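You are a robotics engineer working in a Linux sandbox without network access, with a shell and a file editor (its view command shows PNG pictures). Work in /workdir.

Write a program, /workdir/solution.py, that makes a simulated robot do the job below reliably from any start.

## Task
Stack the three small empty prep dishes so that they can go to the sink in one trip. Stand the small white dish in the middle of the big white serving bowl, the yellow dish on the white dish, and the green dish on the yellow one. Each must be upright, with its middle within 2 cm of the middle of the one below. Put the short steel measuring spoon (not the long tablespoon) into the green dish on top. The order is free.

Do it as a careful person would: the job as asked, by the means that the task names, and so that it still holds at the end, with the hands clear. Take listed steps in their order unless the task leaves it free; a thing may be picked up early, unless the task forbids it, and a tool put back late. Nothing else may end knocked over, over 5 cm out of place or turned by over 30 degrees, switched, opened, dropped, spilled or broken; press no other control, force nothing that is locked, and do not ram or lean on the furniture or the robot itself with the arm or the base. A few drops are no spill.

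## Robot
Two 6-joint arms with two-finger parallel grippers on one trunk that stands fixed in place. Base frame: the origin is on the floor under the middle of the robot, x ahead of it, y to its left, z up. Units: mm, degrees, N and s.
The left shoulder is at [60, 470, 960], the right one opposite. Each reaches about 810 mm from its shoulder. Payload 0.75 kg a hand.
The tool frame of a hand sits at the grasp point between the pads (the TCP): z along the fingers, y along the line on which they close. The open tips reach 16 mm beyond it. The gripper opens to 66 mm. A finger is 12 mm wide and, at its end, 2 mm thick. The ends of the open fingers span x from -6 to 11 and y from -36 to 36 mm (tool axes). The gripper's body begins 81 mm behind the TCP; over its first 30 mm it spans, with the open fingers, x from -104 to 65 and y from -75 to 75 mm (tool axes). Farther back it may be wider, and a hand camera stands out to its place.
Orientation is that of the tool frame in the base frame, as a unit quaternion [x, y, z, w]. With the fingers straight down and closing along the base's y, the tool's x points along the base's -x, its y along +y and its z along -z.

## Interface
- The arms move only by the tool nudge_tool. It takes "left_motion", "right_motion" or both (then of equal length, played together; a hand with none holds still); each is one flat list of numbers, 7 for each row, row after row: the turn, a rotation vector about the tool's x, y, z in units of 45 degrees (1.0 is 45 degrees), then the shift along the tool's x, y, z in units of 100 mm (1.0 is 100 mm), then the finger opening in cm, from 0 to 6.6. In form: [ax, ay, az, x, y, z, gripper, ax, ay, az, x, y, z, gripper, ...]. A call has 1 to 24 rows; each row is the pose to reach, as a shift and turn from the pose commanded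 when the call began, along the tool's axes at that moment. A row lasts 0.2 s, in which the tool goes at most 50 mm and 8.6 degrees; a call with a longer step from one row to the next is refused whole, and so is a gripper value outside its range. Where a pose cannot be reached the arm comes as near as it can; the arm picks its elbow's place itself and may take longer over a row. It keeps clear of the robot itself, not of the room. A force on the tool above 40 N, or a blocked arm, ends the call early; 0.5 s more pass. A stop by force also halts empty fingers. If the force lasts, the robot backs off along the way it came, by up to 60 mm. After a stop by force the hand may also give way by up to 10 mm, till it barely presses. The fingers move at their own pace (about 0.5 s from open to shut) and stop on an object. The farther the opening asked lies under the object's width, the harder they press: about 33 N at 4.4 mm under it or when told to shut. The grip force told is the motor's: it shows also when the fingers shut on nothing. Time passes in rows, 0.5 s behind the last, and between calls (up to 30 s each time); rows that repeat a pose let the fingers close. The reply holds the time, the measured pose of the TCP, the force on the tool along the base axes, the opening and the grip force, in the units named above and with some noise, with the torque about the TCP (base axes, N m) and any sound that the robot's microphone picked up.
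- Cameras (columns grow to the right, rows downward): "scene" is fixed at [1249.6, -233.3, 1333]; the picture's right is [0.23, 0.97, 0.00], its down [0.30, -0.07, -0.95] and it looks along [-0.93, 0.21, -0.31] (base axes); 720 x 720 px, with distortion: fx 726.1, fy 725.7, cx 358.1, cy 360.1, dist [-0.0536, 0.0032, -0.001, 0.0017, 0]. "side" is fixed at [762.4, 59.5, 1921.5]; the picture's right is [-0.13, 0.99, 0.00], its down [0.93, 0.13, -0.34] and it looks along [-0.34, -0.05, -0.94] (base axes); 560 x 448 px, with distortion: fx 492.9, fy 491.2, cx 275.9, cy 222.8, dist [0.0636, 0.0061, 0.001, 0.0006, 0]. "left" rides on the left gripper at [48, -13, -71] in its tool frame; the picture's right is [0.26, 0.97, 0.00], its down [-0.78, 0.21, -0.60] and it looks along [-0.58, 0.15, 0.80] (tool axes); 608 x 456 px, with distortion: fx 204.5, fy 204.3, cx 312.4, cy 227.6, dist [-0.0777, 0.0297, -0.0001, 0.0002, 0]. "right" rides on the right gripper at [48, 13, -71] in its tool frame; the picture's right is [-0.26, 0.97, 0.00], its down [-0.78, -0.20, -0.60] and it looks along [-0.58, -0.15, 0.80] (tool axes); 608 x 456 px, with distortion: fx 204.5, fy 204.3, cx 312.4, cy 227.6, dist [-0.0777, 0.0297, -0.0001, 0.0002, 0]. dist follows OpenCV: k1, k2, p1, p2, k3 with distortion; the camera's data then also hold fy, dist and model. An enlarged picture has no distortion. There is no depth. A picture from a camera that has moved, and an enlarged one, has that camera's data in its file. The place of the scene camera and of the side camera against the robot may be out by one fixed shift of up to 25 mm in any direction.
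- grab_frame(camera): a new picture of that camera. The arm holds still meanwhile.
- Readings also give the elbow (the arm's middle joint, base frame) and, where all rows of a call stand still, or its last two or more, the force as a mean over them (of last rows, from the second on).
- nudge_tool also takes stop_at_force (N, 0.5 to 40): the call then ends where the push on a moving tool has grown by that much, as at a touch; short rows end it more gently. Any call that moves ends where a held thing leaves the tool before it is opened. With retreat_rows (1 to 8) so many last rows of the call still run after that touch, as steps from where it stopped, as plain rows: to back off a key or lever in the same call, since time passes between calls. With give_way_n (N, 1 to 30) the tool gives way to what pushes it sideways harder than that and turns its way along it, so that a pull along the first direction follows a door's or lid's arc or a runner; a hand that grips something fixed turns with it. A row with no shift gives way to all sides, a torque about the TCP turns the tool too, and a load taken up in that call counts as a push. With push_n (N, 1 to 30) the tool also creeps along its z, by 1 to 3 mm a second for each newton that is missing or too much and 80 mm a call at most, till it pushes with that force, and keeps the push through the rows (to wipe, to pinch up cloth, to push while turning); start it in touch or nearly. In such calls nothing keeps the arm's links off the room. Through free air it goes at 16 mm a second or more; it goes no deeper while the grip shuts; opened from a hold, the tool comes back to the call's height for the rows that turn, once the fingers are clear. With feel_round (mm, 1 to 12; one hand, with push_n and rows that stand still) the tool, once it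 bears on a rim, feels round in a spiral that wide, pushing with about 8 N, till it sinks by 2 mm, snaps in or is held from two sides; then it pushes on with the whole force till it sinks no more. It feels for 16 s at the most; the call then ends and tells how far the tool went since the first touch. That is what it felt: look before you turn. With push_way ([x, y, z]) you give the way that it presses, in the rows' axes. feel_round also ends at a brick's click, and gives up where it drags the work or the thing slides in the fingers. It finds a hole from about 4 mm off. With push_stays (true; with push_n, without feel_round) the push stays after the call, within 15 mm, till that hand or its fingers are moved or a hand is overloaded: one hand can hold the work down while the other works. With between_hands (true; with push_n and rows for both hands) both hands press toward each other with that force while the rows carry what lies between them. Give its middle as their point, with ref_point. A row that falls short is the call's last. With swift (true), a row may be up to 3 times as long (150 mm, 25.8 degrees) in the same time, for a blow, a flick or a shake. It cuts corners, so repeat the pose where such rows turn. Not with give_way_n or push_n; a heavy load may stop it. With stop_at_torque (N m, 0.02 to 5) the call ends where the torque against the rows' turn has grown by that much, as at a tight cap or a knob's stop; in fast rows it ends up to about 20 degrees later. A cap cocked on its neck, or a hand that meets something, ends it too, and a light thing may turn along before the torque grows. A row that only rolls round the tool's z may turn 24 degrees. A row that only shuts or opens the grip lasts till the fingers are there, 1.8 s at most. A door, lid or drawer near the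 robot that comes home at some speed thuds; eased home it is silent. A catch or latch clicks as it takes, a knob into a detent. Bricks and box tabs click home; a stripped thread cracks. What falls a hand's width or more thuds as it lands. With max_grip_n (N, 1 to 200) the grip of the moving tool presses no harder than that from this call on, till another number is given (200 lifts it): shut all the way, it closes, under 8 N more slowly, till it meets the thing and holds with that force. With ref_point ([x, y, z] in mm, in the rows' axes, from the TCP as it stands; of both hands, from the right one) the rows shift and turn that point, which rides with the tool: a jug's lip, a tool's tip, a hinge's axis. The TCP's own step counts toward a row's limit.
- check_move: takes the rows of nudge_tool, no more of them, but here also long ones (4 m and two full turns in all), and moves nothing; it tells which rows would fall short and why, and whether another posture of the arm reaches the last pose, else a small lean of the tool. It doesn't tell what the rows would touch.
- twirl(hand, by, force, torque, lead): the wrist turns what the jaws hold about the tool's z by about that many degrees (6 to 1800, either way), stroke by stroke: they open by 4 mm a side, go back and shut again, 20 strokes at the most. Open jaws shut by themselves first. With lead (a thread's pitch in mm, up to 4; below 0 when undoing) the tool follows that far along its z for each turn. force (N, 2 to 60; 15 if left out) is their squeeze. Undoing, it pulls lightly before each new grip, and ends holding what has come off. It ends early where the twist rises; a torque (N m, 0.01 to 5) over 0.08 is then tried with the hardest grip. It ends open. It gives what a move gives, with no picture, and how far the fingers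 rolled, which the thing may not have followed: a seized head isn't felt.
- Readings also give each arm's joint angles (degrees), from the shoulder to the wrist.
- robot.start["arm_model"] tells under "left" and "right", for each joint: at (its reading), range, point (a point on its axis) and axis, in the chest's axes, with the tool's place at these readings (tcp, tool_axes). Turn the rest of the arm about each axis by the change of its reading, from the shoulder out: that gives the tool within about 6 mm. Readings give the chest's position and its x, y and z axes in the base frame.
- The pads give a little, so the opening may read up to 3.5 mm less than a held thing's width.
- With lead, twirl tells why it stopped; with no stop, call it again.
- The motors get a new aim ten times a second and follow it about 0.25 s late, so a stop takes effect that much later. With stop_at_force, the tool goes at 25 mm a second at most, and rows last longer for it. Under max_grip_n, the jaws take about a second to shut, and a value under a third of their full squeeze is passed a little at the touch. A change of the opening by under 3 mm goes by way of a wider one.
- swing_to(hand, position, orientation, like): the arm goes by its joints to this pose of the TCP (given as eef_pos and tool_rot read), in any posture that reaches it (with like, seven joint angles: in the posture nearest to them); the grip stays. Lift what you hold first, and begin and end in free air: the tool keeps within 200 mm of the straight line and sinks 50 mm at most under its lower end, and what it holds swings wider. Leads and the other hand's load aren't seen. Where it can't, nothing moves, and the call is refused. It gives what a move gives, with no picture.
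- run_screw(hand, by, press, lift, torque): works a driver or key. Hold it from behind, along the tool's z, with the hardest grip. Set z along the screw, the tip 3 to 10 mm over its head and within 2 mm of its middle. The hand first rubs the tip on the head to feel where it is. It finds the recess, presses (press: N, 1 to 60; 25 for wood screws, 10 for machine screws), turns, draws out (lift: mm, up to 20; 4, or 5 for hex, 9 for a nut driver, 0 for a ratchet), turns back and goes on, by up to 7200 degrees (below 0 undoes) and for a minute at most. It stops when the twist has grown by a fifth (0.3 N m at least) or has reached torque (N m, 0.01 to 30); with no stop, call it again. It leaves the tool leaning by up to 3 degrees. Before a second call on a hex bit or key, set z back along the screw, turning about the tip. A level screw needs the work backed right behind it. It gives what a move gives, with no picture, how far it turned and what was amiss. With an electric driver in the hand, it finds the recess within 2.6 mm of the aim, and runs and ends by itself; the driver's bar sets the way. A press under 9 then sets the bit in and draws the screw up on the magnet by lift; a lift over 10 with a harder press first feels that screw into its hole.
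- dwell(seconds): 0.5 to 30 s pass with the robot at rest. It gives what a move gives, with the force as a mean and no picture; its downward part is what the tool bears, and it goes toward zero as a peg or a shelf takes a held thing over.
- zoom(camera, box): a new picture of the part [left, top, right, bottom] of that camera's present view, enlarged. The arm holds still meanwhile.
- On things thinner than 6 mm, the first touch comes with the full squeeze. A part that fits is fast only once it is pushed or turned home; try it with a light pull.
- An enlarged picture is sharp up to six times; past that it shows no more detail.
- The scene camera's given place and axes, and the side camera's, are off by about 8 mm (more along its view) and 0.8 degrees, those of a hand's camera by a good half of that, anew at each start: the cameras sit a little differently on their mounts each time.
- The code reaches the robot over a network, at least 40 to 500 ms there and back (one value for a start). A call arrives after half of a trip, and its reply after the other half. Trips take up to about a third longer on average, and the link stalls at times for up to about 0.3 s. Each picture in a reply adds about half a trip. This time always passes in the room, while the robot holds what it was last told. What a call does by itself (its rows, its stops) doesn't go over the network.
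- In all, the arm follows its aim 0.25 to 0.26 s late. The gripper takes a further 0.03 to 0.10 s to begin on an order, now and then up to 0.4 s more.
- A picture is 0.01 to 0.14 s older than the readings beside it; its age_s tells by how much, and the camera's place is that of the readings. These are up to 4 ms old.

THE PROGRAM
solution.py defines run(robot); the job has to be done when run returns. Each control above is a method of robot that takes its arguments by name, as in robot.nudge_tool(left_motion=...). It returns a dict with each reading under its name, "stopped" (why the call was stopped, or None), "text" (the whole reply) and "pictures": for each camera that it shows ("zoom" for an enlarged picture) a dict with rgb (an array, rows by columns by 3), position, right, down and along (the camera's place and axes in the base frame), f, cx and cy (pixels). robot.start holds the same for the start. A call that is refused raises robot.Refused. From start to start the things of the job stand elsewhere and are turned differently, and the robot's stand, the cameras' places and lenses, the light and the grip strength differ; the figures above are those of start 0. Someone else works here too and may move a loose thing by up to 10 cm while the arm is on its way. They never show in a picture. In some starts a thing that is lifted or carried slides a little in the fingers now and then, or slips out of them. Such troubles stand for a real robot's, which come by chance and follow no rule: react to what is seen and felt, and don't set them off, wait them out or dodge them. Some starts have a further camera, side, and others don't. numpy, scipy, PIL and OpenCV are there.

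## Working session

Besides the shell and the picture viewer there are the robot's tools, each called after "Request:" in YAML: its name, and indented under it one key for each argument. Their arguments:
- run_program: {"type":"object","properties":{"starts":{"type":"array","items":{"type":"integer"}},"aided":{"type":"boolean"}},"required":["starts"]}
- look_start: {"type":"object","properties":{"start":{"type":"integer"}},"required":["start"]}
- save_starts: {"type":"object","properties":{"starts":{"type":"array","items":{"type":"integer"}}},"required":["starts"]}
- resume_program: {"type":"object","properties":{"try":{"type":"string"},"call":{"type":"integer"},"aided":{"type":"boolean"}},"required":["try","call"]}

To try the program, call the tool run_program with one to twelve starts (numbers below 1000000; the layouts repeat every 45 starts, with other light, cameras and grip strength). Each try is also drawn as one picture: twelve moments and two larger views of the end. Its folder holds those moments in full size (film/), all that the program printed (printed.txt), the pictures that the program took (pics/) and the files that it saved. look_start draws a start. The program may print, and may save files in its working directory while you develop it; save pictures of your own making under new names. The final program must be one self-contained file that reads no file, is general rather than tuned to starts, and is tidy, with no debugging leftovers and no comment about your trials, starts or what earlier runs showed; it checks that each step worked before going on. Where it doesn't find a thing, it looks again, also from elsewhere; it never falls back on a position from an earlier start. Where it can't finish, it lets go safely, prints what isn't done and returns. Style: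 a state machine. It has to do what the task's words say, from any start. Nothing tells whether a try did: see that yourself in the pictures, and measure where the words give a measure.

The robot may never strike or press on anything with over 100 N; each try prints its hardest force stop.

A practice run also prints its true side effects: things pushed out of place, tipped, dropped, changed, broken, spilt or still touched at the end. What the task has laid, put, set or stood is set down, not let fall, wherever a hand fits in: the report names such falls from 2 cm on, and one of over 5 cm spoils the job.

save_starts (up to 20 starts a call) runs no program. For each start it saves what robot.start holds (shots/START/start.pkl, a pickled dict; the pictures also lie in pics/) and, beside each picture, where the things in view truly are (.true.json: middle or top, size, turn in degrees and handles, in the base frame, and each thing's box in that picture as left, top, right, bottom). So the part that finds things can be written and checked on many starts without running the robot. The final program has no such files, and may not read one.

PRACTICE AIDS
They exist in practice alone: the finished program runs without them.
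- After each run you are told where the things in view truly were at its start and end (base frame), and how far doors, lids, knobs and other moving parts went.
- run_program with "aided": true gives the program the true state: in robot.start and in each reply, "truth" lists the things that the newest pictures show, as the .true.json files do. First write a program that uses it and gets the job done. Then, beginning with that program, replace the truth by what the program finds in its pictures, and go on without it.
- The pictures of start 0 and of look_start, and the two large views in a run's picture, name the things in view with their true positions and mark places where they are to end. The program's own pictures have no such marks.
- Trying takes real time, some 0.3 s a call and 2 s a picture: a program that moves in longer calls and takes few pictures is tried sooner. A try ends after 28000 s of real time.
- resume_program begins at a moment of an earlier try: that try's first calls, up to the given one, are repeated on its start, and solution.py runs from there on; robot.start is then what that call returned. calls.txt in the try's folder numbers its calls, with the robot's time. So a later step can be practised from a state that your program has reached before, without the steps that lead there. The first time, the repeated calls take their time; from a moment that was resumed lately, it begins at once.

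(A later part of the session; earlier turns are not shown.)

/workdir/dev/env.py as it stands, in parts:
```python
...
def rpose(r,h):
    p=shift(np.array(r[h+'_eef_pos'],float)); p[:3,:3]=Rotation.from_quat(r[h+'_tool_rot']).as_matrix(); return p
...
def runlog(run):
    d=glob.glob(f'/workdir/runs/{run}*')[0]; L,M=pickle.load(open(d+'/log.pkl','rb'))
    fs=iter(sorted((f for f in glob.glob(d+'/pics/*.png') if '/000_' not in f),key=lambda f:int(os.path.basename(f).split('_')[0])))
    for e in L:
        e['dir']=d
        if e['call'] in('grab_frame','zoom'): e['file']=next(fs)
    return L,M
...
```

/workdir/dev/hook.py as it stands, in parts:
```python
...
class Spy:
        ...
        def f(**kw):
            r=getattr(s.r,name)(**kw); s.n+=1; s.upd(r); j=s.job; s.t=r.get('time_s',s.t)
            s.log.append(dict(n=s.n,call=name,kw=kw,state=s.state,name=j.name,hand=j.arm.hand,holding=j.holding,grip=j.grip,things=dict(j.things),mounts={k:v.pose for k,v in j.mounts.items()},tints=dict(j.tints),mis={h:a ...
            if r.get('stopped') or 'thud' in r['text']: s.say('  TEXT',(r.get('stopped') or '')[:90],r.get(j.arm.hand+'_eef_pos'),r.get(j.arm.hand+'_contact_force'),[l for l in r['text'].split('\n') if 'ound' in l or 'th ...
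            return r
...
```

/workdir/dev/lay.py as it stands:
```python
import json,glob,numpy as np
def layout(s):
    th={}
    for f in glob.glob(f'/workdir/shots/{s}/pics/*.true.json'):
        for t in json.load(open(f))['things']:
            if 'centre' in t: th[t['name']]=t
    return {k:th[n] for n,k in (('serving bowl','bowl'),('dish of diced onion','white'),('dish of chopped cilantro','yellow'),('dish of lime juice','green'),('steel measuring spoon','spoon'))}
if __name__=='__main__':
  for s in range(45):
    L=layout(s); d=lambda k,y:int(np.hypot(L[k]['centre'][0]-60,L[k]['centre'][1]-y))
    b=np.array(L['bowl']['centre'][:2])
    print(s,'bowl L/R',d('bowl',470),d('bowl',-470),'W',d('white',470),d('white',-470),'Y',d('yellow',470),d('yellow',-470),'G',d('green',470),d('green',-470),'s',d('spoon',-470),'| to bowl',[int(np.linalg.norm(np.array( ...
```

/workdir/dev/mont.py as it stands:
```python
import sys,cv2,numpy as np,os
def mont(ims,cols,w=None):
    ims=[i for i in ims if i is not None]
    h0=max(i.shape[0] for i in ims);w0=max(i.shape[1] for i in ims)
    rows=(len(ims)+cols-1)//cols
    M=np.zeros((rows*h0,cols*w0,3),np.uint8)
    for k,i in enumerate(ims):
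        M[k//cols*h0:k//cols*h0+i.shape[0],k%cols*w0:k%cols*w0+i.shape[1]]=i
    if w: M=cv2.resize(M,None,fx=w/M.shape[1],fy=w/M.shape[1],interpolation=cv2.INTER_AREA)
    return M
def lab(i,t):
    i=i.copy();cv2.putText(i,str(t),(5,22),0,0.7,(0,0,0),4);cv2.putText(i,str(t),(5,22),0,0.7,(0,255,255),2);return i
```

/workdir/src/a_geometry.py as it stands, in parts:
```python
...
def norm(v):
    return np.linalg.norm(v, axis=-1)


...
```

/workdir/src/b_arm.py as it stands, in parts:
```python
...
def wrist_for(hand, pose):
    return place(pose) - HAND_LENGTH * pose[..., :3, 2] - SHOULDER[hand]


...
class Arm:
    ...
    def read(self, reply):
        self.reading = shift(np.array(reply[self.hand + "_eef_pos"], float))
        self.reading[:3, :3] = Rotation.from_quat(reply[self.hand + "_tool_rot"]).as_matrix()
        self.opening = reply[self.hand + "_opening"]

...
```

Request:
run_program:
  starts: [0,6,7,10,22,32]
  aided: true

```text
start 0: the program ran to its end; ended at 194 s after 124 calls; force stops 1, the hardest at 40 N; side effects: none; picture: runs/011_start0/film.png
truly, at the start (base frame, mm): dish of diced onion middle [354.0, 303.0, 933.0], turned 103.0 degrees; serving bowl top [460.0, -18.0, 918.0], turned -90.0 degrees; dish of chopped cilantro middle [704.0, 138.0, 933.0], turned -153.0 degrees; dish of lime juice middle [592.0, -230.0, 933.0], turned -88.0 degrees; steel measuring spoon middle [504.0, -345.0, 919.0], turned 178.0 degrees; serving bowl middle [460.0, -18.0, 960.0], turned -90.0 degrees
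truly, at the end (base frame, mm): dish of diced onion middle [456.0, -21.0, 941.0], turned 103.0 degrees; serving bowl top [460.0, -18.0, 918.0], turned -90.0 degrees; dish of chopped cilantro middle [456.0, -18.0, 987.0], turned 150.0 degrees; dish of lime juice middle [456.0, -19.0, 1033.0], turned -82.0 degrees; steel measuring spoon middle [492.0, -10.0, 1047.0], turned -160.0 degrees
truly, parts that move: third worktop cupboard drawer slides from 0 (shut) to 340 (open) mm: 0 at the start, 0 to 0 on the way, 0 at the end; second worktop cupboard drawer slides from 0 (shut) to 340 (open) mm: 0 at the start, 0 to 0 on the way, 0 at the end; fourth worktop cupboard drawer slides from 0 (shut) to 340 (open) mm: 0 at the start, 0 to 0 on the way, 0 at the end
CARRY: stopped in row 4 (left hand): the force on the tool passed its limit at 40 N (the readings are from after the stop); the commanded pose is now the measured one
The dishes are stacked and the spoon is in the green one.

start 6: the program ran to its end; ended at 259 s after 145 calls; force stops 1, the hardest at 40 N; side effects: none; picture: runs/011_start6/film.png
truly, at the start (base frame, mm): dish of diced onion middle [404.0, 300.0, 933.0], turned 138.0 degrees; serving bowl top [506.0, -72.0, 918.0], turned -108.0 degrees; dish of chopped cilantro middle [532.0, 163.0, 933.0], turned 166.0 degrees; dish of lime juice middle [562.0, -303.0, 933.0], turned -60.0 degrees; steel measuring spoon middle [426.0, -301.0, 919.0], turned 33.0 degrees; serving bowl middle [506.0, -72.0, 960.0], turned -108.0 degrees
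truly, at the end (base frame, mm): dish of diced onion middle [501.0, -60.0, 941.0], turned 135.0 degrees; serving bowl top [506.0, -72.0, 918.0], turned -108.0 degrees; dish of chopped cilantro middle [493.0, -54.0, 987.0], turned 164.0 degrees; dish of lime juice middle [492.0, -55.0, 1033.0], turned -47.0 degrees; steel measuring spoon middle [486.0, -20.0, 1047.0], turned -94.0 degrees
bowl not seen
bowl not seen
SET_DOWN: stopped in row 2 (left hand): the force on the tool passed its limit at 40 N (the readings are from after the stop); the commanded pose is now the measured one
bowl not seen
The dishes are stacked and the spoon is in the green one.

start 7: the program ran to its end; ended at 74 s after 31 calls; force stops 0; side effects: none; picture: runs/011_start7/film.png
truly, at the start (base frame, mm): dish of diced onion middle [585.0, 335.0, 933.0], turned -61.0 degrees; serving bowl top [591.0, -24.0, 918.0], turned 177.0 degrees; dish of chopped cilantro middle [619.0, 195.0, 933.0], turned -68.0 degrees; dish of lime juice middle [724.0, -255.0, 933.0], turned -109.0 degrees; steel measuring spoon middle [600.0, -349.0, 919.0], turned -100.0 degrees; serving bowl middle [591.0, -24.0, 960.0], turned 177.0 degrees
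truly, at the end (base frame, mm): dish of diced onion middle [585.0, 335.0, 933.0], turned -61.0 degrees; serving bowl top [572.0, -57.0, 918.0], turned 170.0 degrees; dish of chopped cilantro middle [619.0, 195.0, 933.0], turned -68.0 degrees; dish of lime juice middle [724.0, -255.0, 933.0], turned -109.0 degrees; steel measuring spoon middle [600.0, -349.0, 919.0], turned -100.0 degrees
truly, parts that move: second worktop cupboard drawer slides from 0 (shut) to 340 (open) mm: 0 at the start, 0 to 0 on the way, 0 at the end; third worktop cupboard drawer slides from 0 (shut) to 340 (open) mm: 0 at the start, 0 to 0 on the way, 0 at the end
No way is free to bring the white to its place.
Not in place: white, yellow, green, spoon

start 10: the program ran to its end; ended at 459 s after 316 calls; force stops 52, the hardest at 40 N; side effects: none; picture: runs/011_start10/film.png
truly, at the start (base frame, mm): dish of diced onion middle [449.0, 272.0, 933.0], turned 51.0 degrees; serving bowl top [535.0, -50.0, 918.0], turned -90.0 degrees; dish of chopped cilantro middle [732.0, 145.0, 933.0], turned -81.0 degrees; dish of lime juice middle [693.0, -267.0, 933.0], turned 168.0 degrees; steel measuring spoon middle [432.0, -283.0, 919.0], turned 106.0 degrees; serving bowl middle [535.0, -50.0, 960.0], turned -90.0 degrees
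truly, at the end (base frame, mm): dish of diced onion middle [541.0, -51.0, 941.0], turned 6.0 degrees; serving bowl top [535.0, -50.0, 918.0], turned -90.0 degrees; dish of chopped cilantro middle [539.0, -49.0, 987.0], turned -106.0 degrees; dish of lime juice middle [541.0, -44.0, 1033.0], turned -158.0 degrees; steel measuring spoon middle [578.0, -49.0, 1047.0], turned 150.0 degrees
truly, parts that move: second worktop cupboard drawer slides from 0 (shut) to 340 (open) mm: 0 at the start, 0 to 0 on the way, 0 at the end
 limit at 40 N (the readings are from after the stop); the commanded pose is now the measured one
CARRY: stopped in row 4 (left hand): the force on the tool passed its limit at 40 N (the readings are from after the stop); the commanded pose is now the measured one
SET_DOWN: stopped in row 4 (left hand): the force on the tool passed its limit at 40 N (the readings are from after the stop); the commanded pose is now the measured one
CARRY: stopped in row 2 (left hand): the force on the tool passed its limit at 40 N (the readings are from after the stop); the commanded pose is now the measured one
CARRY: stopped in row 4 (left hand): the force on the tool passed its limit at 40 N (the readings are from after the stop); the commanded pose is now the measured one
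CARRY: stopped in row 4 (left hand): the force on the tool passed its limit at 40 N (the readings are from after the stop); the commanded pose is now the measured one
CARRY: stopped in row 4 (left hand): the force on the tool passed its limit at 40 N (the readings are from after the stop); the commanded pose is now the measured one
CARRY: stopped in row 4 (left hand): the force on the tool passed its limit at 40 N (the readings are from after the stop); the commanded pose is now the measured one
SET_DOWN: stopped in row 3 (left hand): the force on the tool passed its limit at 40 N (the readings are from after the stop); the commanded pose is now the measured one
CARRY: stopped in row 3 (left hand): the force on the tool passed its limit at 40 N (the readings are from after the stop); the commanded pose is now the measured one
CARRY: stopped in row 3 (left hand): the force on the tool passed its limit at 40 N (the readings are from after the stop); the commanded pose is now the measured one
CARRY: stopped in row 3 (left hand): the force on the tool passed its limit at 40 N (the readings are from after the stop); the commanded pose is now the measured one
CARRY: stopped in row 3 (left hand): the force on the tool passed its limit at 40 N (the readings are from after the stop); the commanded pose is now the measured one
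CARRY: stopped in row 4 (left hand): the force on the tool passed its limit at 40 N (the readings are from after the stop); the commanded pose is now the measured one
CARRY: stopped in row 4 (left hand): the force on the tool passed its limit at 40 N (the readings are from after the stop); the commanded pose is now the measured one
The dishes are stacked and the spoon is in the green one.

start 22: the program ran to its end; ended at 372 s after 161 calls; force stops 21, the hardest at 40 N; side effects: none; picture: runs/011_start22/film.png
truly, at the start (base frame, mm): dish of diced onion middle [418.0, 254.0, 933.0], turned -102.0 degrees; serving bowl top [591.0, 13.0, 918.0], turned -90.0 degrees; dish of chopped cilantro middle [605.0, 209.0, 933.0], turned 98.0 degrees; dish of lime juice middle [486.0, -208.0, 933.0], turned 139.0 degrees; steel measuring spoon middle [347.0, -302.0, 919.0], turned 78.0 degrees; serving bowl middle [591.0, 13.0, 960.0], turned -90.0 degrees
truly, at the end (base frame, mm): dish of diced onion middle [595.0, 18.0, 941.0], turned -84.0 degrees; serving bowl top [592.0, 12.0, 918.0], turned -92.0 degrees; dish of chopped cilantro middle [605.0, 209.0, 933.0], turned 98.0 degrees; dish of lime juice middle [486.0, -208.0, 933.0], turned 139.0 degrees; steel measuring spoon middle [347.0, -302.0, 919.0], turned 78.0 degrees
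mmanded pose is now the measured one
RECOVER: stopped in row 3 (left hand): the force on the tool passed its limit at 40 N (the readings are from after the stop); the commanded pose is now the measured one
RECOVER: stopped in row 3 (left hand): the force on the tool passed its limit at 40 N (the readings are from after the stop); the commanded pose is now the measured one
INSPECT: stopped in row 3 (left hand): the force on the tool passed its limit at 40 N (the readings are from after the stop); the commanded pose is now the measured one
RECOVER: stopped in row 5 (left hand): the force on the tool passed its limit at 40 N (the readings are from after the stop); the commanded pose is now the measured one
INSPECT: stopped in row 3 (left hand): the force on the tool passed its limit at 40 N (the readings are from after the stop); the commanded pose is now the measured one
APPROACH: stopped in row 2 (right hand): the force on the tool passed its limit at 40 N (the readings are from after the stop); the commanded pose is now the measured one
RECOVER: stopped in row 3 (right hand): the force on the tool passed its limit at 40 N (the readings are from after the stop); the commanded pose is now the measured one
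APPROACH: stopped in row 2 (left hand): the force on the tool passed its limit at 40 N (the readings are from after the stop); the commanded pose is now the measured one
RECOVER: stopped in row 3 (left hand): the force on the tool passed its limit at 40 N (the readings are from after the stop); the commanded pose is now the measured one
INSPECT: stopped in row 4 (left hand): the force on the tool passed its limit at 40 N (the readings are from after the stop); the commanded pose is now the measured one
APPROACH: stopped in row 2 (right hand): the force on the tool passed its limit at 40 N (the readings are from after the stop); the commanded pose is now the measured one
APPROACH: stopped in row 2 (left hand): the force on the tool passed its limit at 40 N (the readings are from after the stop); the commanded pose is now the measured one
INSPECT: stopped in row 3 (left hand): the force on the tool passed its limit at 40 N (the readings are from after the stop); the commanded pose is now the measured one
INSPECT: stopped in row 4 (left hand): the force on the tool passed its limit at 40 N (the readings are from after the stop); the commanded pose is now the measured one
No way is free to bring the white to its place.
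Not in place: white, yellow, green, spoon

start 32: the program ran to its end; ended at 239 s after 131 calls; force stops 0; side effects: none; picture: runs/011_start32/film.png
truly, at the start (base frame, mm): dish of diced onion middle [353.0, 175.0, 933.0], turned 174.0 degrees; serving bowl top [462.0, -188.0, 918.0], turned 22.0 degrees; dish of chopped cilantro middle [533.0, 67.0, 933.0], turned 70.0 degrees; dish of lime juice middle [493.0, -486.0, 933.0], turned 89.0 degrees; steel measuring spoon middle [353.0, -488.0, 919.0], turned -174.0 degrees; serving bowl middle [462.0, -188.0, 960.0], turned 22.0 degrees; potato masher middle [560.0, 267.0, 940.0], turned -90.0 degrees; garlic bulb middle [600.0, 680.0, 936.0], turned -90.0 degrees
truly, at the end (base frame, mm): dish of diced onion middle [467.0, -186.0, 941.0], turned 109.0 degrees; serving bowl top [462.0, -188.0, 918.0], turned 22.0 degrees; dish of chopped cilantro middle [466.0, -185.0, 987.0], turned 45.0 degrees; dish of lime juice middle [466.0, -185.0, 1033.0], turned 130.0 degrees; steel measuring spoon middle [493.0, -160.0, 1047.0], turned -145.0 degrees; serving bowl middle [462.0, -188.0, 960.0], turned 22.0 degrees
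truly, parts that move: fourth worktop cupboard drawer slides from 0 (shut) to 340 (open) mm: 0 at the start, 0 to 0 on the way, 0 at the end
The dishes are stacked and the spoon is in the green one.
```

```bash
cd /workdir; cut -c1-175 runs/011_start0/out.txt | sed 's/stopped in row/row/; s/tilt \[ *-*0\. *-*0\.\]//' | tail -n +8
```

```text
6     find green MISS 
7 t14 SURVEY None left -> INSPECT open 66.0 
9     measure bowl q0.90 s0.76 err [-4.2 -2.5  0.4]  [-4.8  0.5  0.3]
9 t19 INSPECT white left -> LOCATE open 66.0 [354.0, 303.0, 933.0] tilt 0
11     measure white q0.95 s0.86 err [-5.  -1.7  0.4]  [-5.1  0.6  0.6]
11 t23 LOCATE white left -> PLAN open 66.0 [354.0, 303.0, 933.0] tilt 0
11 t23 PLAN white left -> APPROACH open 66.0 [354.0, 303.0, 933.0] tilt 0 tilt 25 tip [  3.5  42.  -15. ] stop None
14     measure white q0.87 s0.77 err [-3.2  1.4 -0.2]  [-4.5  0.9  0.5]
16     measure white q0.85 s0.76 err [-2.9  1.3 -0.3]  [-4.2  1.   0.6]
18     measure white q0.75 s0.67 err [-2.4  1.3 -0.3]  [-3.9  1.   0.6]
18 t30 APPROACH white left -> GRASP open 29.9 [354.0, 303.0, 933.0] tilt 0
21     held True open 4.1 tip [  3.4  40.5 -13.3] tilt 25 err [-2.9 -0.2 -0.4] [-1.  -2.1] 2
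21 t34 GRASP white left -> CARRY open 4.1 [356.0, 306.0, 954.0] tilt 2
24     held True open 4.1 tip [  3.8  40.7 -12.8] tilt 25 err [-4.3 -0.1 -0.4] [ 0.3 -1. ] 2
24     measure bowl q0.86 s0.57 err [-7.4 -1.7  0.1]  [-3.3  0.7  0.7]
24 t41 CARRY white left -> SET_DOWN open 4.1 [411.0, 40.0, 1047.0] tilt 2
26     held True open 4.1 tip [  3.8  40.4 -13.4] tilt 25 err [-4.1  0.4  0.1] [ 0.5 -1. ] 2
26     measure bowl MISS 
34 t56 SET_DOWN white left -> INSPECT open 30.3 [456.0, -21.0, 941.0] tilt 0
36     measure bowl q0.92 s0.77 err [-4.3 -1.8  0.4]  [-3.7  0.6  0.2]
36     measure white q0.79 s0.71 err [-6.5  0.8  3. ]  [-3.7  0.6  0.2]
36 t60 INSPECT yellow left -> LOCATE open 66.0 [704.0, 138.0, 933.0] tilt 0
38     measure yellow q0.89 s0.81 err [-5.8  0.2 -0.1]  [-3.1  0.9  0.9]
38 t63 LOCATE yellow left -> PLAN open 66.0 [704.0, 138.0, 933.0] tilt 0
38 t63 PLAN yellow left -> APPROACH open 66.0 [704.0, 138.0, 933.0] tilt 0 tilt 46 tip [  9.3  42.  -18. ] stop None
42     measure yellow q0.90 s0.77 err [-4.2  1.2 -0.1]  [-2.7  0.9  0.9]
46     measure yellow q0.84 s0.74 err [-4.2  1.   0.1]  [-2.9  0.8  0.8]
49     measure yellow q0.84 s0.71 err [-3.2  0.3 -0.9]  [-2.5  0.6  0.6]
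49 t75 APPROACH yellow left -> GRASP open 29.9 [703.0, 139.0, 933.0] tilt 0
52     held True open 7.1 tip [ 11.8  39.6 -16.8] tilt 44 err [-4.6 -0.4 -0.1] [-2.7 -2.2] 4
52 t78 GRASP yellow left -> CARRY open 7.1 [701.0, 143.0, 965.0] tilt 4
54   TEXT row 4 (left hand): the force on the tool passed its limit at 40 N (the readings [672.6, 186.9, 1071.7] [-28.2, 15.7, -12.9] []
55 t83 RECOVER yellow left -> CARRY open 7.1 [665.0, 149.0, 1047.0] tilt 3
58     held True open 7.1 tip [ 11.7  39.8 -16.7] tilt 44 err [-2.   1.2  1.4] [-0.8 -1.1] 1
58     measure bowl q0.97 s0.65 err [-2.6  0.6  0.4]  [-3.5  0.7  0.6]
58 t88 CARRY yellow left -> SET_DOWN open 7.1 [407.0, 20.0, 1060.0] tilt 1
60     held True open 7.1 tip [ 11.8  39.7 -16.8] tilt 44 err [-1.6  2.2  0.2] [-0.3  0.2] 1
60     measure white q0.46 s0.31 err [-2.8  4.4  3.1]  [-3.5  0.7  0.6]
66 t101 SET_DOWN yellow left -> INSPECT open 29.9 [456.0, -18.0, 987.0] tilt 0
68     measure bowl q0.90 s0.76 err [-3.8 -1.8  0.5]  [-4.   0.6  0.2]
68     measure yellow q0.72 s0.66 err [-5.1  0.   0.5]  [-4.   0.6  0.2]
68 t104 INSPECT green left -> LOCATE open 66.0 [592.0, -230.0, 933.0] tilt 0
71     measure green q0.75 s0.68 err [-4.3 -0.7  0.2]  [0.1 1.9 1.3]
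71 t114 LOCATE green right -> PLAN open 66.0 [592.0, -230.0, 933.0] tilt 0
71 t114 PLAN green right -> APPROACH open 66.0 [592.0, -230.0, 933.0] tilt 0 tilt 34 tip [  6.1 -42.  -18. ] stop None
74     measure green q0.69 s0.58 err [-3.1  0.5  0.1]  [0.1 2.2 1.2]
76     measure green q0.62 s0.53 err [-2.6  1.5 -0. ]  [-0.2  2.5  0.9]
78     measure green q0.79 s0.62 err [-2.4  1.9 -0.1]  [-0.1  2.4  0.6]
78 t122 APPROACH green right -> GRASP open 29.9 [592.0, -230.0, 933.0] tilt 0
81     held True open 5.8 tip [  5.8 -40.4 -19.2] tilt 32 err [-3.6  3.1  0.2] [-2.8  3.3] 5
81 t125 GRASP green right -> CARRY open 5.8 [593.0, -231.0, 944.0] tilt 5
84     held True open 5.8 tip [  5.3 -40.5 -17.9] tilt 33 err [0.1 0.2 0.6] [-0.4  1.6] 2
84     measure bowl q0.91 s0.54 err [-0.5  1.4  2.1]  [-0.6  2.4  0.8]
84 t131 CARRY green right -> SET_DOWN open 5.8 [411.0, -63.0, 1106.0] tilt 2
86     held True open 5.8 tip [  5.2 -41.  -18.2] tilt 33 err [-0.3  0.8  0.4] [-0.1  0.3] 1
86     measure yellow q0.73 s0.52 err [-0.5 -0.1  0.6]  [-0.6  2.4  0.8]
94 t144 SET_DOWN green right -> INSPECT open 29.6 [456.0, -19.0, 1033.0] tilt 0
96     measure bowl q0.94 s0.78 err [1.2 2.2 0.1]  [-1.2  2.4  1.2]
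96     measure green q0.69 s0.63 err [ 0.5  2.  -1.4]  [-1.2  2.4  1.2]
96 t147 INSPECT spoon right -> LOCATE open 65.6 [504.0, -345.0, 919.0] tilt 0
99     measure spoon q1.00 s1.00 err [0. 0. 0.] tilt (178, 0, 178.0, 0) [-1.2  2.4  1.2]
99 t151 LOCATE spoon right -> PLAN open 65.6 [504.0, -345.0, 919.0] tilt 0
99 t151 PLAN spoon right -> APPROACH open 65.6 [504.0, -345.0, 919.0] tilt 0 tilt 0 tip [-27.  -0.   0.] stop None
102     measure spoon q1.00 s1.00 err [0. 0. 0.] tilt (178, 0, 178.0, 0) [-1.2  2.4  1.2]
104     measure spoon q1.00 s1.00 err [0. 0. 0.] tilt (178, 0, 178.0, 0) [-1.2  2.4  1.2]
106   TEXT row 9 (right hand): the force on the tool changed by as much as was asked; the  [534.5, -345.6, 926.6] [-4.9, -0.7, -3.0] []
106 t164 APPROACH spoon right -> GRASP open 29.9 [504.0, -345.0, 919.0] tilt 0
109     held True open 7.8 tip [-27.  -0.   0.] tilt 0 err [-0.9  0.2 -2. ] [0.5 0.2] 2
109 t167 GRASP spoon right -> CARRY open 7.8 [506.0, -345.0, 952.0] tilt 2
112     held True open 7.8 tip [-27.  -0.   0.] tilt 0 err [ 4.9  6.8 -1.4] [-31.2 -31.5] 50
112     measure bowl q0.93 s0.63 err [ 1.   3.1 -0.2]  [0.4 2.6 1.4]
112 t174 CARRY spoon right -> SET_DOWN open 7.8 [436.0, -56.0, 1143.0] tilt 50
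114     held True open 7.8 tip [-27.  -0.   0.] tilt 0 err [4.9 8.1 0.6] [-30.6 -32.2] 50
114     measure green MISS 
120 t185 SET_DOWN spoon right -> INSPECT open 21.8 [492.0, -10.0, 1047.0] tilt 24
123     measure bowl q0.94 s0.78 err [0.  2.  0.3]  [-0.3  2.4  1.6]
123 t190 INSPECT None right -> FINISH open 66.0 
124 t194 FINISH None right -> None open 66.0 
```

View /workdir/runs/011_start0/film.png

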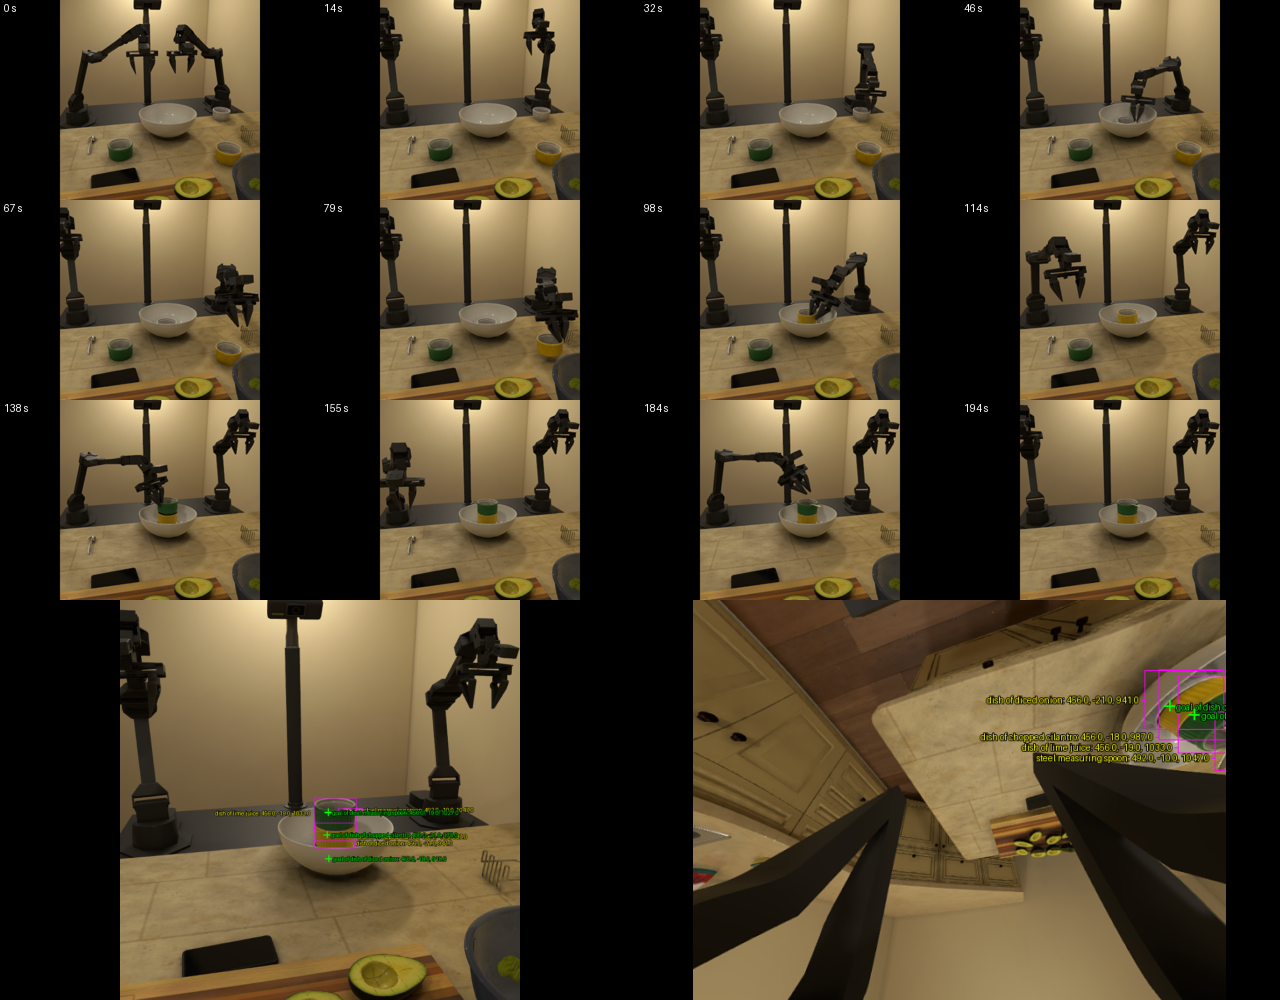

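```bash
cd /workdir && cat > dev/o.sh <<'E'
cut -c1-185 /workdir/runs/$1/out.txt | sed 's/stopped in row/row/; s/tilt \[ *-*0\. *-*0\.\]//; s/the force on the tool passed its limit at 40 N (the readings/FORCE/; s/measure/m/; s/  */ /g' | sed -n "${2:-1,400}p"
E
sh dev/o.sh 011_start6 9,58; echo; sh dev/o.sh 011_start7 9,40
```

```text
7 t14 SURVEY None left -> INSPECT open 66.0 
9 find bowl MISS 
12 find bowl MISS 
14 find bowl q0.95 s0.79 err [-8.3 7.2 0.8] [-3.6 -0.7 1.2]
16 m bowl q0.96 s0.81 err [-6.5 5.5 0.4] [-4.1 -0.5 1.5]
16 t31 INSPECT white right -> LOCATE open 66.0 [404.0, 300.0, 933.0] tilt 0
19 m white q0.94 s0.84 err [-2. 8.6 0.1] [-3.4 -4. 2. ]
19 t38 LOCATE white left -> PLAN open 66.0 [404.0, 300.0, 933.0] tilt 0
19 t38 PLAN white left -> APPROACH open 66.0 [404.0, 300.0, 933.0] tilt 0 tilt 40 tip [ 7.6 42. -18. ] stop None
22 m white q0.82 s0.67 err [-1.8 -0.8 0.7] [-4.4 -5.1 1.6]
24 m white MISS 
24 t46 APPROACH white left -> LOCATE open 30.0 [470.0, 280.0, 933.0] tilt 0
27 m white MISS 
27 find white q0.89 s0.75 err [-2.5 0.6 -0.1] [-4.4 -5.2 1.7]
27 t51 LOCATE white left -> PLAN open 66.0 [490.0, 274.0, 933.0] tilt 0
27 t51 PLAN white left -> APPROACH open 66.0 [490.0, 274.0, 933.0] tilt 0 tilt 40 tip [ 7.6 42. -18. ] stop None
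30 m white q0.86 s0.69 err [-10.8 -2.1 -1.7] [-0.4 -5.9 2.2]
32 m white q0.80 s0.70 err [-8.6 -5.6 -1.3] [ 1.7 -5.7 1.3]
34 m white q0.71 s0.62 err [-9.3 -7.5 -0.6] [ 2.3 -5.5 1.2]
34 t61 APPROACH white left -> GRASP open 30.0 [490.0, 274.0, 933.0] tilt 0
37 held True open 6.5 tip [ 9.5 40. -18.5] tilt 37 err [-9.7 -6.4 -1.6] [-3.6 -1.7] 4
37 t64 GRASP white left -> CARRY open 6.5 [488.0, 276.0, 951.0] tilt 4
40 held True open 6.4 tip [ 9.3 39.9 -18.4] tilt 37 err [-0.6 -1.4 3.8] [ 0.5 -1.4] 4
40 m bowl MISS 
40 find bowl MISS 
40 t71 CARRY white left -> SET_DOWN open 6.4 [435.0, 18.0, 1040.0] tilt 4
42 held True open 6.4 tip [ 9.3 40.1 -18.5] tilt 37 err [-3.5 -2.7 2.3] [ 0. -0.3] 3
42 m bowl MISS 
48 t84 SET_DOWN white left -> INSPECT open 30.4 [501.0, -60.0, 941.0] tilt 0
52 m bowl q0.96 s0.81 err [-7.4 5.5 0. ] [-4.2 -0.4 1.7]
52 m white q0.68 s0.59 err [-10.7 2.4 5. ] [-4.2 -0.4 1.7]
52 t96 INSPECT yellow right -> LOCATE open 66.0 [532.0, 163.0, 933.0] tilt 0
55 m yellow q0.83 s0.74 err [-2.9 1.8 0.7] [-0.9 -4.7 2.3]
55 t105 LOCATE yellow left -> PLAN open 66.0 [532.0, 163.0, 933.0] tilt 0
55 t105 PLAN yellow left -> APPROACH open 66.0 [532.0, 163.0, 933.0] tilt 0 tilt 40 tip [ 7.6 42. -18. ] stop None
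58 m yellow q0.84 s0.69 err [-6.5 -3.1 -1.3] [ 2. -5.2 2.4]
60 m yellow q0.86 s0.75 err [-6.8 -5.5 -0.5] [ 2.5 -5.4 2.1]
62 m yellow q0.79 s0.66 err [-7.9 -7.3 -0.6] [ 2.7 -5.5 2. ]
62 t115 APPROACH yellow left -> GRASP open 30.0 [532.0, 163.0, 933.0] tilt 0
65 held True open 6.5 tip [ 8.5 40.4 -18.7] tilt 38 err [-7.7 -7.3 -0.8] [-3.1 -1.3] 3
65 t118 GRASP yellow left -> CARRY open 6.5 [531.0, 165.0, 953.0] tilt 3
68 held True open 6.5 tip [ 8.8 40.2 -18.2] tilt 38 err [-0.8 -2.3 3.3] [-0.3 -1.1] 2
68 m bowl MISS 
68 find bowl MISS 
68 t124 CARRY yellow left -> SET_DOWN open 6.5 [432.0, 18.0, 1054.0] tilt 2
70 held True open 6.5 tip [ 8.4 40.5 -18. ] tilt 38 err [-3.1 -3. 2.3] [-0.1 0.1] 2
70 m white MISS 
73 TEXT row 2 (left hand): FORCE [505.8, -15.4, 1023.9] [-20.2, 26.5, -12.1] []
74 t132 RECOVER yellow left -> CARRY open 6.5 [486.0, -48.0, 1004.0] tilt 2
77 held True open 6.4 tip [ 8.6 40.4 -18.4] tilt 37 err [-1.5 -1.6 3.3] [-0.8 1. ] 1

8 t14 SURVEY None left -> INSPECT open 65.9 
10 m bowl q0.94 s0.76 err [ 0.9 -0.7 -0.6] [ 4.1 -3.6 0.7]
10 t20 INSPECT white left -> LOCATE open 65.9 [585.0, 335.0, 933.0] tilt 0
12 m white q0.95 s0.86 err [-6.5 -2.4 1.8] [-0. -3.8 0.1]
12 t24 LOCATE white left -> PLAN open 65.9 [585.0, 335.0, 933.0] tilt 0
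12 t24 PLAN white left -> PULL_BOWL open 65.9 [585.0, 335.0, 933.0] tilt 0
16 m bowl q0.95 s0.71 err [1. 6.8 0.4] [-2.4 0.9 2. ]
25 t53 PULL_BOWL white right -> INSPECT open 29.6 [585.0, 335.0, 933.0] tilt 0
27 m bowl q0.97 s0.82 err [-0.7 6.2 0.9] [-4.6 1.3 2.3]
27 t57 INSPECT white right -> LOCATE open 65.6 [585.0, 335.0, 933.0] tilt 0
30 m white q0.93 s0.85 err [-5.2 -2.4 0.5] [-1.2 -3.8 -0.2]
30 t66 LOCATE white left -> PLAN open 65.9 [585.0, 335.0, 933.0] tilt 0
30 t66 PLAN white left -> FINISH open 65.9 [585.0, 335.0, 933.0] tilt 0
31 t74 FINISH white left -> None open 65.9 [585.0, 335.0, 933.0] tilt 0
```

```bash
cd /workdir && sh dev/o.sh 011_start22 9,50; python - <<'E'
exec(open('/workdir/dev/env.py').read())
rows=[]
for s in (0,6,7,10,22,32):
    L,M=runlog(f'011_start{s}'); R=[]
    for e in L:
        r=e['r']; h=e['hand']
        if e['call']=='nudge_tool':
            R.append((norm(wrist_for(h,rpose(r,h))),norm(np.array(r[h+'_contact_force'])),'40 N' in (r['stopped'] or ''),h=='left'))
    R=np.array(R)
    for left in (1,0):
      print(s,'LR'[1-left],' '.join('%d+:%s'%(lo,'%2.0f/%2.0f(%d/%d)'%(np.median(R[m,1]),R[m,1].max(),R[m,2].sum(),m.sum()) if m.any() else '-') for lo,hi in ((300,500),(500,540),(540,560),(560,575),(575,585),(585,595),(595,620)) for m in [(R[:,0]>=lo)&(R[:,0]<hi)&(R[:,3]==left)]))
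E
```

```text
7 t14 SURVEY None left -> INSPECT open 66.0 
9 find bowl MISS 
12 find bowl MISS 
14 find bowl q0.96 s0.66 err [-8.9 5.9 2.8] [-1.6 -1. 0.2]
16 m bowl q0.96 s0.82 err [-3.2 1.7 1. ] [-4.9 -1.2 0.1]
16 t35 INSPECT white right -> LOCATE open 66.0 [418.0, 254.0, 933.0] tilt 0
19 m white q0.93 s0.84 err [-7. -5.9 0.9] [-7. 0.8 3.2]
19 t44 LOCATE white left -> PLAN open 66.0 [418.0, 254.0, 933.0] tilt 0
19 t44 PLAN white left -> APPROACH open 66.0 [418.0, 254.0, 933.0] tilt 0 tilt 34 tip [ 5.1 42. -15. ] stop None
22 m white q0.89 s0.76 err [-5.1 -1.6 0.6] [-8.4 0.8 3.2]
24 m white q0.83 s0.73 err [-4.3 -1.4 0.1] [-8.5 0.8 3.1]
26 m white q0.80 s0.70 err [-3.7 -0.8 -0.2] [-8.3 0.8 3. ]
26 t56 APPROACH white left -> GRASP open 30.0 [418.0, 254.0, 933.0] tilt 0
29 held True open 5.0 tip [ 6.4 40.4 -15.8] tilt 32 err [-5.6 -1.8 0.1] [-3.5 -3.2] 5
29 t60 GRASP white left -> CARRY open 5.0 [418.0, 256.0, 953.0] tilt 5
32 held True open 5.0 tip [ 6.8 40.4 -15.5] tilt 32 err [-6.5 -5.6 0.1] [ 0.4 -1.5] 2
32 m bowl MISS 
32 find bowl MISS 
32 t68 CARRY white left -> SET_DOWN open 5.0 [511.0, 92.0, 1046.0] tilt 2
34 held True open 5.0 tip [ 6.6 40.4 -15.9] tilt 32 err [-6.2 -5.4 -0.3] [ 0.2 -0.3] 1
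34 m bowl MISS 
35 TEXT row 2 (left hand): FORCE [594.4, 58.5, 979.0] [18.3, -16.1, 4.9] []
36 t76 RECOVER white left -> CARRY open 5.0 [588.0, 24.0, 948.0] tilt 1
37 TEXT row 3 (left hand): FORCE [590.9, 61.5, 981.9] [-24.3, 21.8, -7.5] []
38 t79 RECOVER white left -> CARRY open 5.0 [585.0, 27.0, 950.0] tilt 2
40 TEXT row 3 (left hand): FORCE [555.1, 92.4, 1092.2] [-24.4, 22.5, -17.8] []
41 t84 RECOVER white left -> CARRY open 5.0 [549.0, 58.0, 1062.0] tilt 2
42 TEXT row 3 (left hand): FORCE [553.6, 93.8, 1087.2] [-26.5, 23.5, -17.3] []
43 t87 RECOVER white left -> CARRY open 5.0 [548.0, 59.0, 1055.0] tilt 2
44 TEXT row 4 (left hand): FORCE [549.6, 96.4, 1088.2] [-26.4, 22.8, -16.7] []
45 t90 RECOVER white left -> CARRY open 5.0 [544.0, 62.0, 1057.0] tilt 2
46 TEXT row 4 (left hand): FORCE [547.6, 98.6, 1085.8] [-24.5, 22.1, -17.7] []
47 t93 RECOVER white left -> CARRY open 5.0 [542.0, 64.0, 1054.0] tilt 2
49 held True open 5.0 tip [ 6.6 40.5 -15.9] tilt 32 err [-6.8 -5.3 -0.3] [ 0. -0.3] 1
49 m bowl MISS 
49 find bowl MISS 
49 t95 CARRY white left -> SET_DOWN open 5.0 [513.0, 92.0, 1055.0] tilt 1
51 held True open 5.0 tip [ 6. 40.1 -15.5] tilt 32 err [-6.6 -5.8 0.4] [-0.7 0.2] 1
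51 m bowl MISS 
56 TEXT row 3 (left hand): FORCE [592.1, 57.4, 980.0] [-27.1, 25.6, -8.1] []
59 TEXT row 3 (left hand): FORCE [589.5, 59.9, 990.7] [-21.3, 20.6, -4.7] []
62 TEXT row 3 (left hand): FORCE [585.8, 63.0, 998.1] [-16.0, 13.8, -1.8] []
0 L 300+: 9/13(0/8) 500+:12/24(0/6) 540+: 9/25(0/7) 560+:15/33(0/10) 575+:30/31(0/3) 585+:27/36(1/10) 595+:20/29(0/2)
0 R 300+: 6/17(0/3) 500+:11/23(0/14) 540+:23/30(0/15) 560+:23/30(0/7) 575+:- 585+:27/27(0/1) 595+:30/30(0/1)
6 L 300+: 8/21(0/19) 500+:16/17(0/6) 540+:25/28(0/5) 560+:24/24(0/1) 575+:- 585+:20/36(1/16) 595+:10/37(0/4)
6 R 300+: 8/23(0/15) 500+:20/25(0/11) 540+:24/32(0/11) 560+:29/34(0/12) 575+:- 585+:- 595+:-
7 L 300+:- 500+:14/14(0/2) 540+:20/22(0/3) 560+:17/17(0/1) 575+:- 585+:- 595+:-
7 R 300+:- 500+: 8/12(0/2) 540+:22/28(0/5) 560+:25/25(0/1) 575+:30/31(0/2) 585+:30/34(0/3) 595+:28/28(0/2)
10 L 300+: 9/20(0/7) 500+:16/28(0/12) 540+:30/31(0/10) 560+:13/29(0/4) 575+:36/37(10/21) 585+:36/39(40/120) 595+:19/39(2/16)
10 R 300+: 7/16(0/7) 500+:14/18(0/6) 540+:16/28(0/20) 560+:26/31(0/15) 575+:26/32(0/10) 585+:23/34(0/4) 595+: 8/10(0/2)
22 L 300+: 9/17(0/8) 500+:17/23(0/6) 540+:29/31(0/6) 560+:30/31(0/3) 575+:- 585+:27/39(17/56) 595+:14/38(1/12)
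22 R 300+:- 500+:16/16(0/5) 540+:15/20(0/4) 560+:25/30(0/5) 575+:- 585+:19/38(2/13) 595+:25/33(1/12)
32 L 300+: 3/ 3(0/1) 500+:15/16(0/4) 540+:17/22(0/2) 560+:26/26(0/1) 575+:- 585+:- 595+:-
32 R 300+: 7/16(0/32) 500+:10/21(0/15) 540+:20/27(0/10) 560+:22/25(0/6) 575+:- 585+:29/37(0/15) 595+:16/29(0/5)
```

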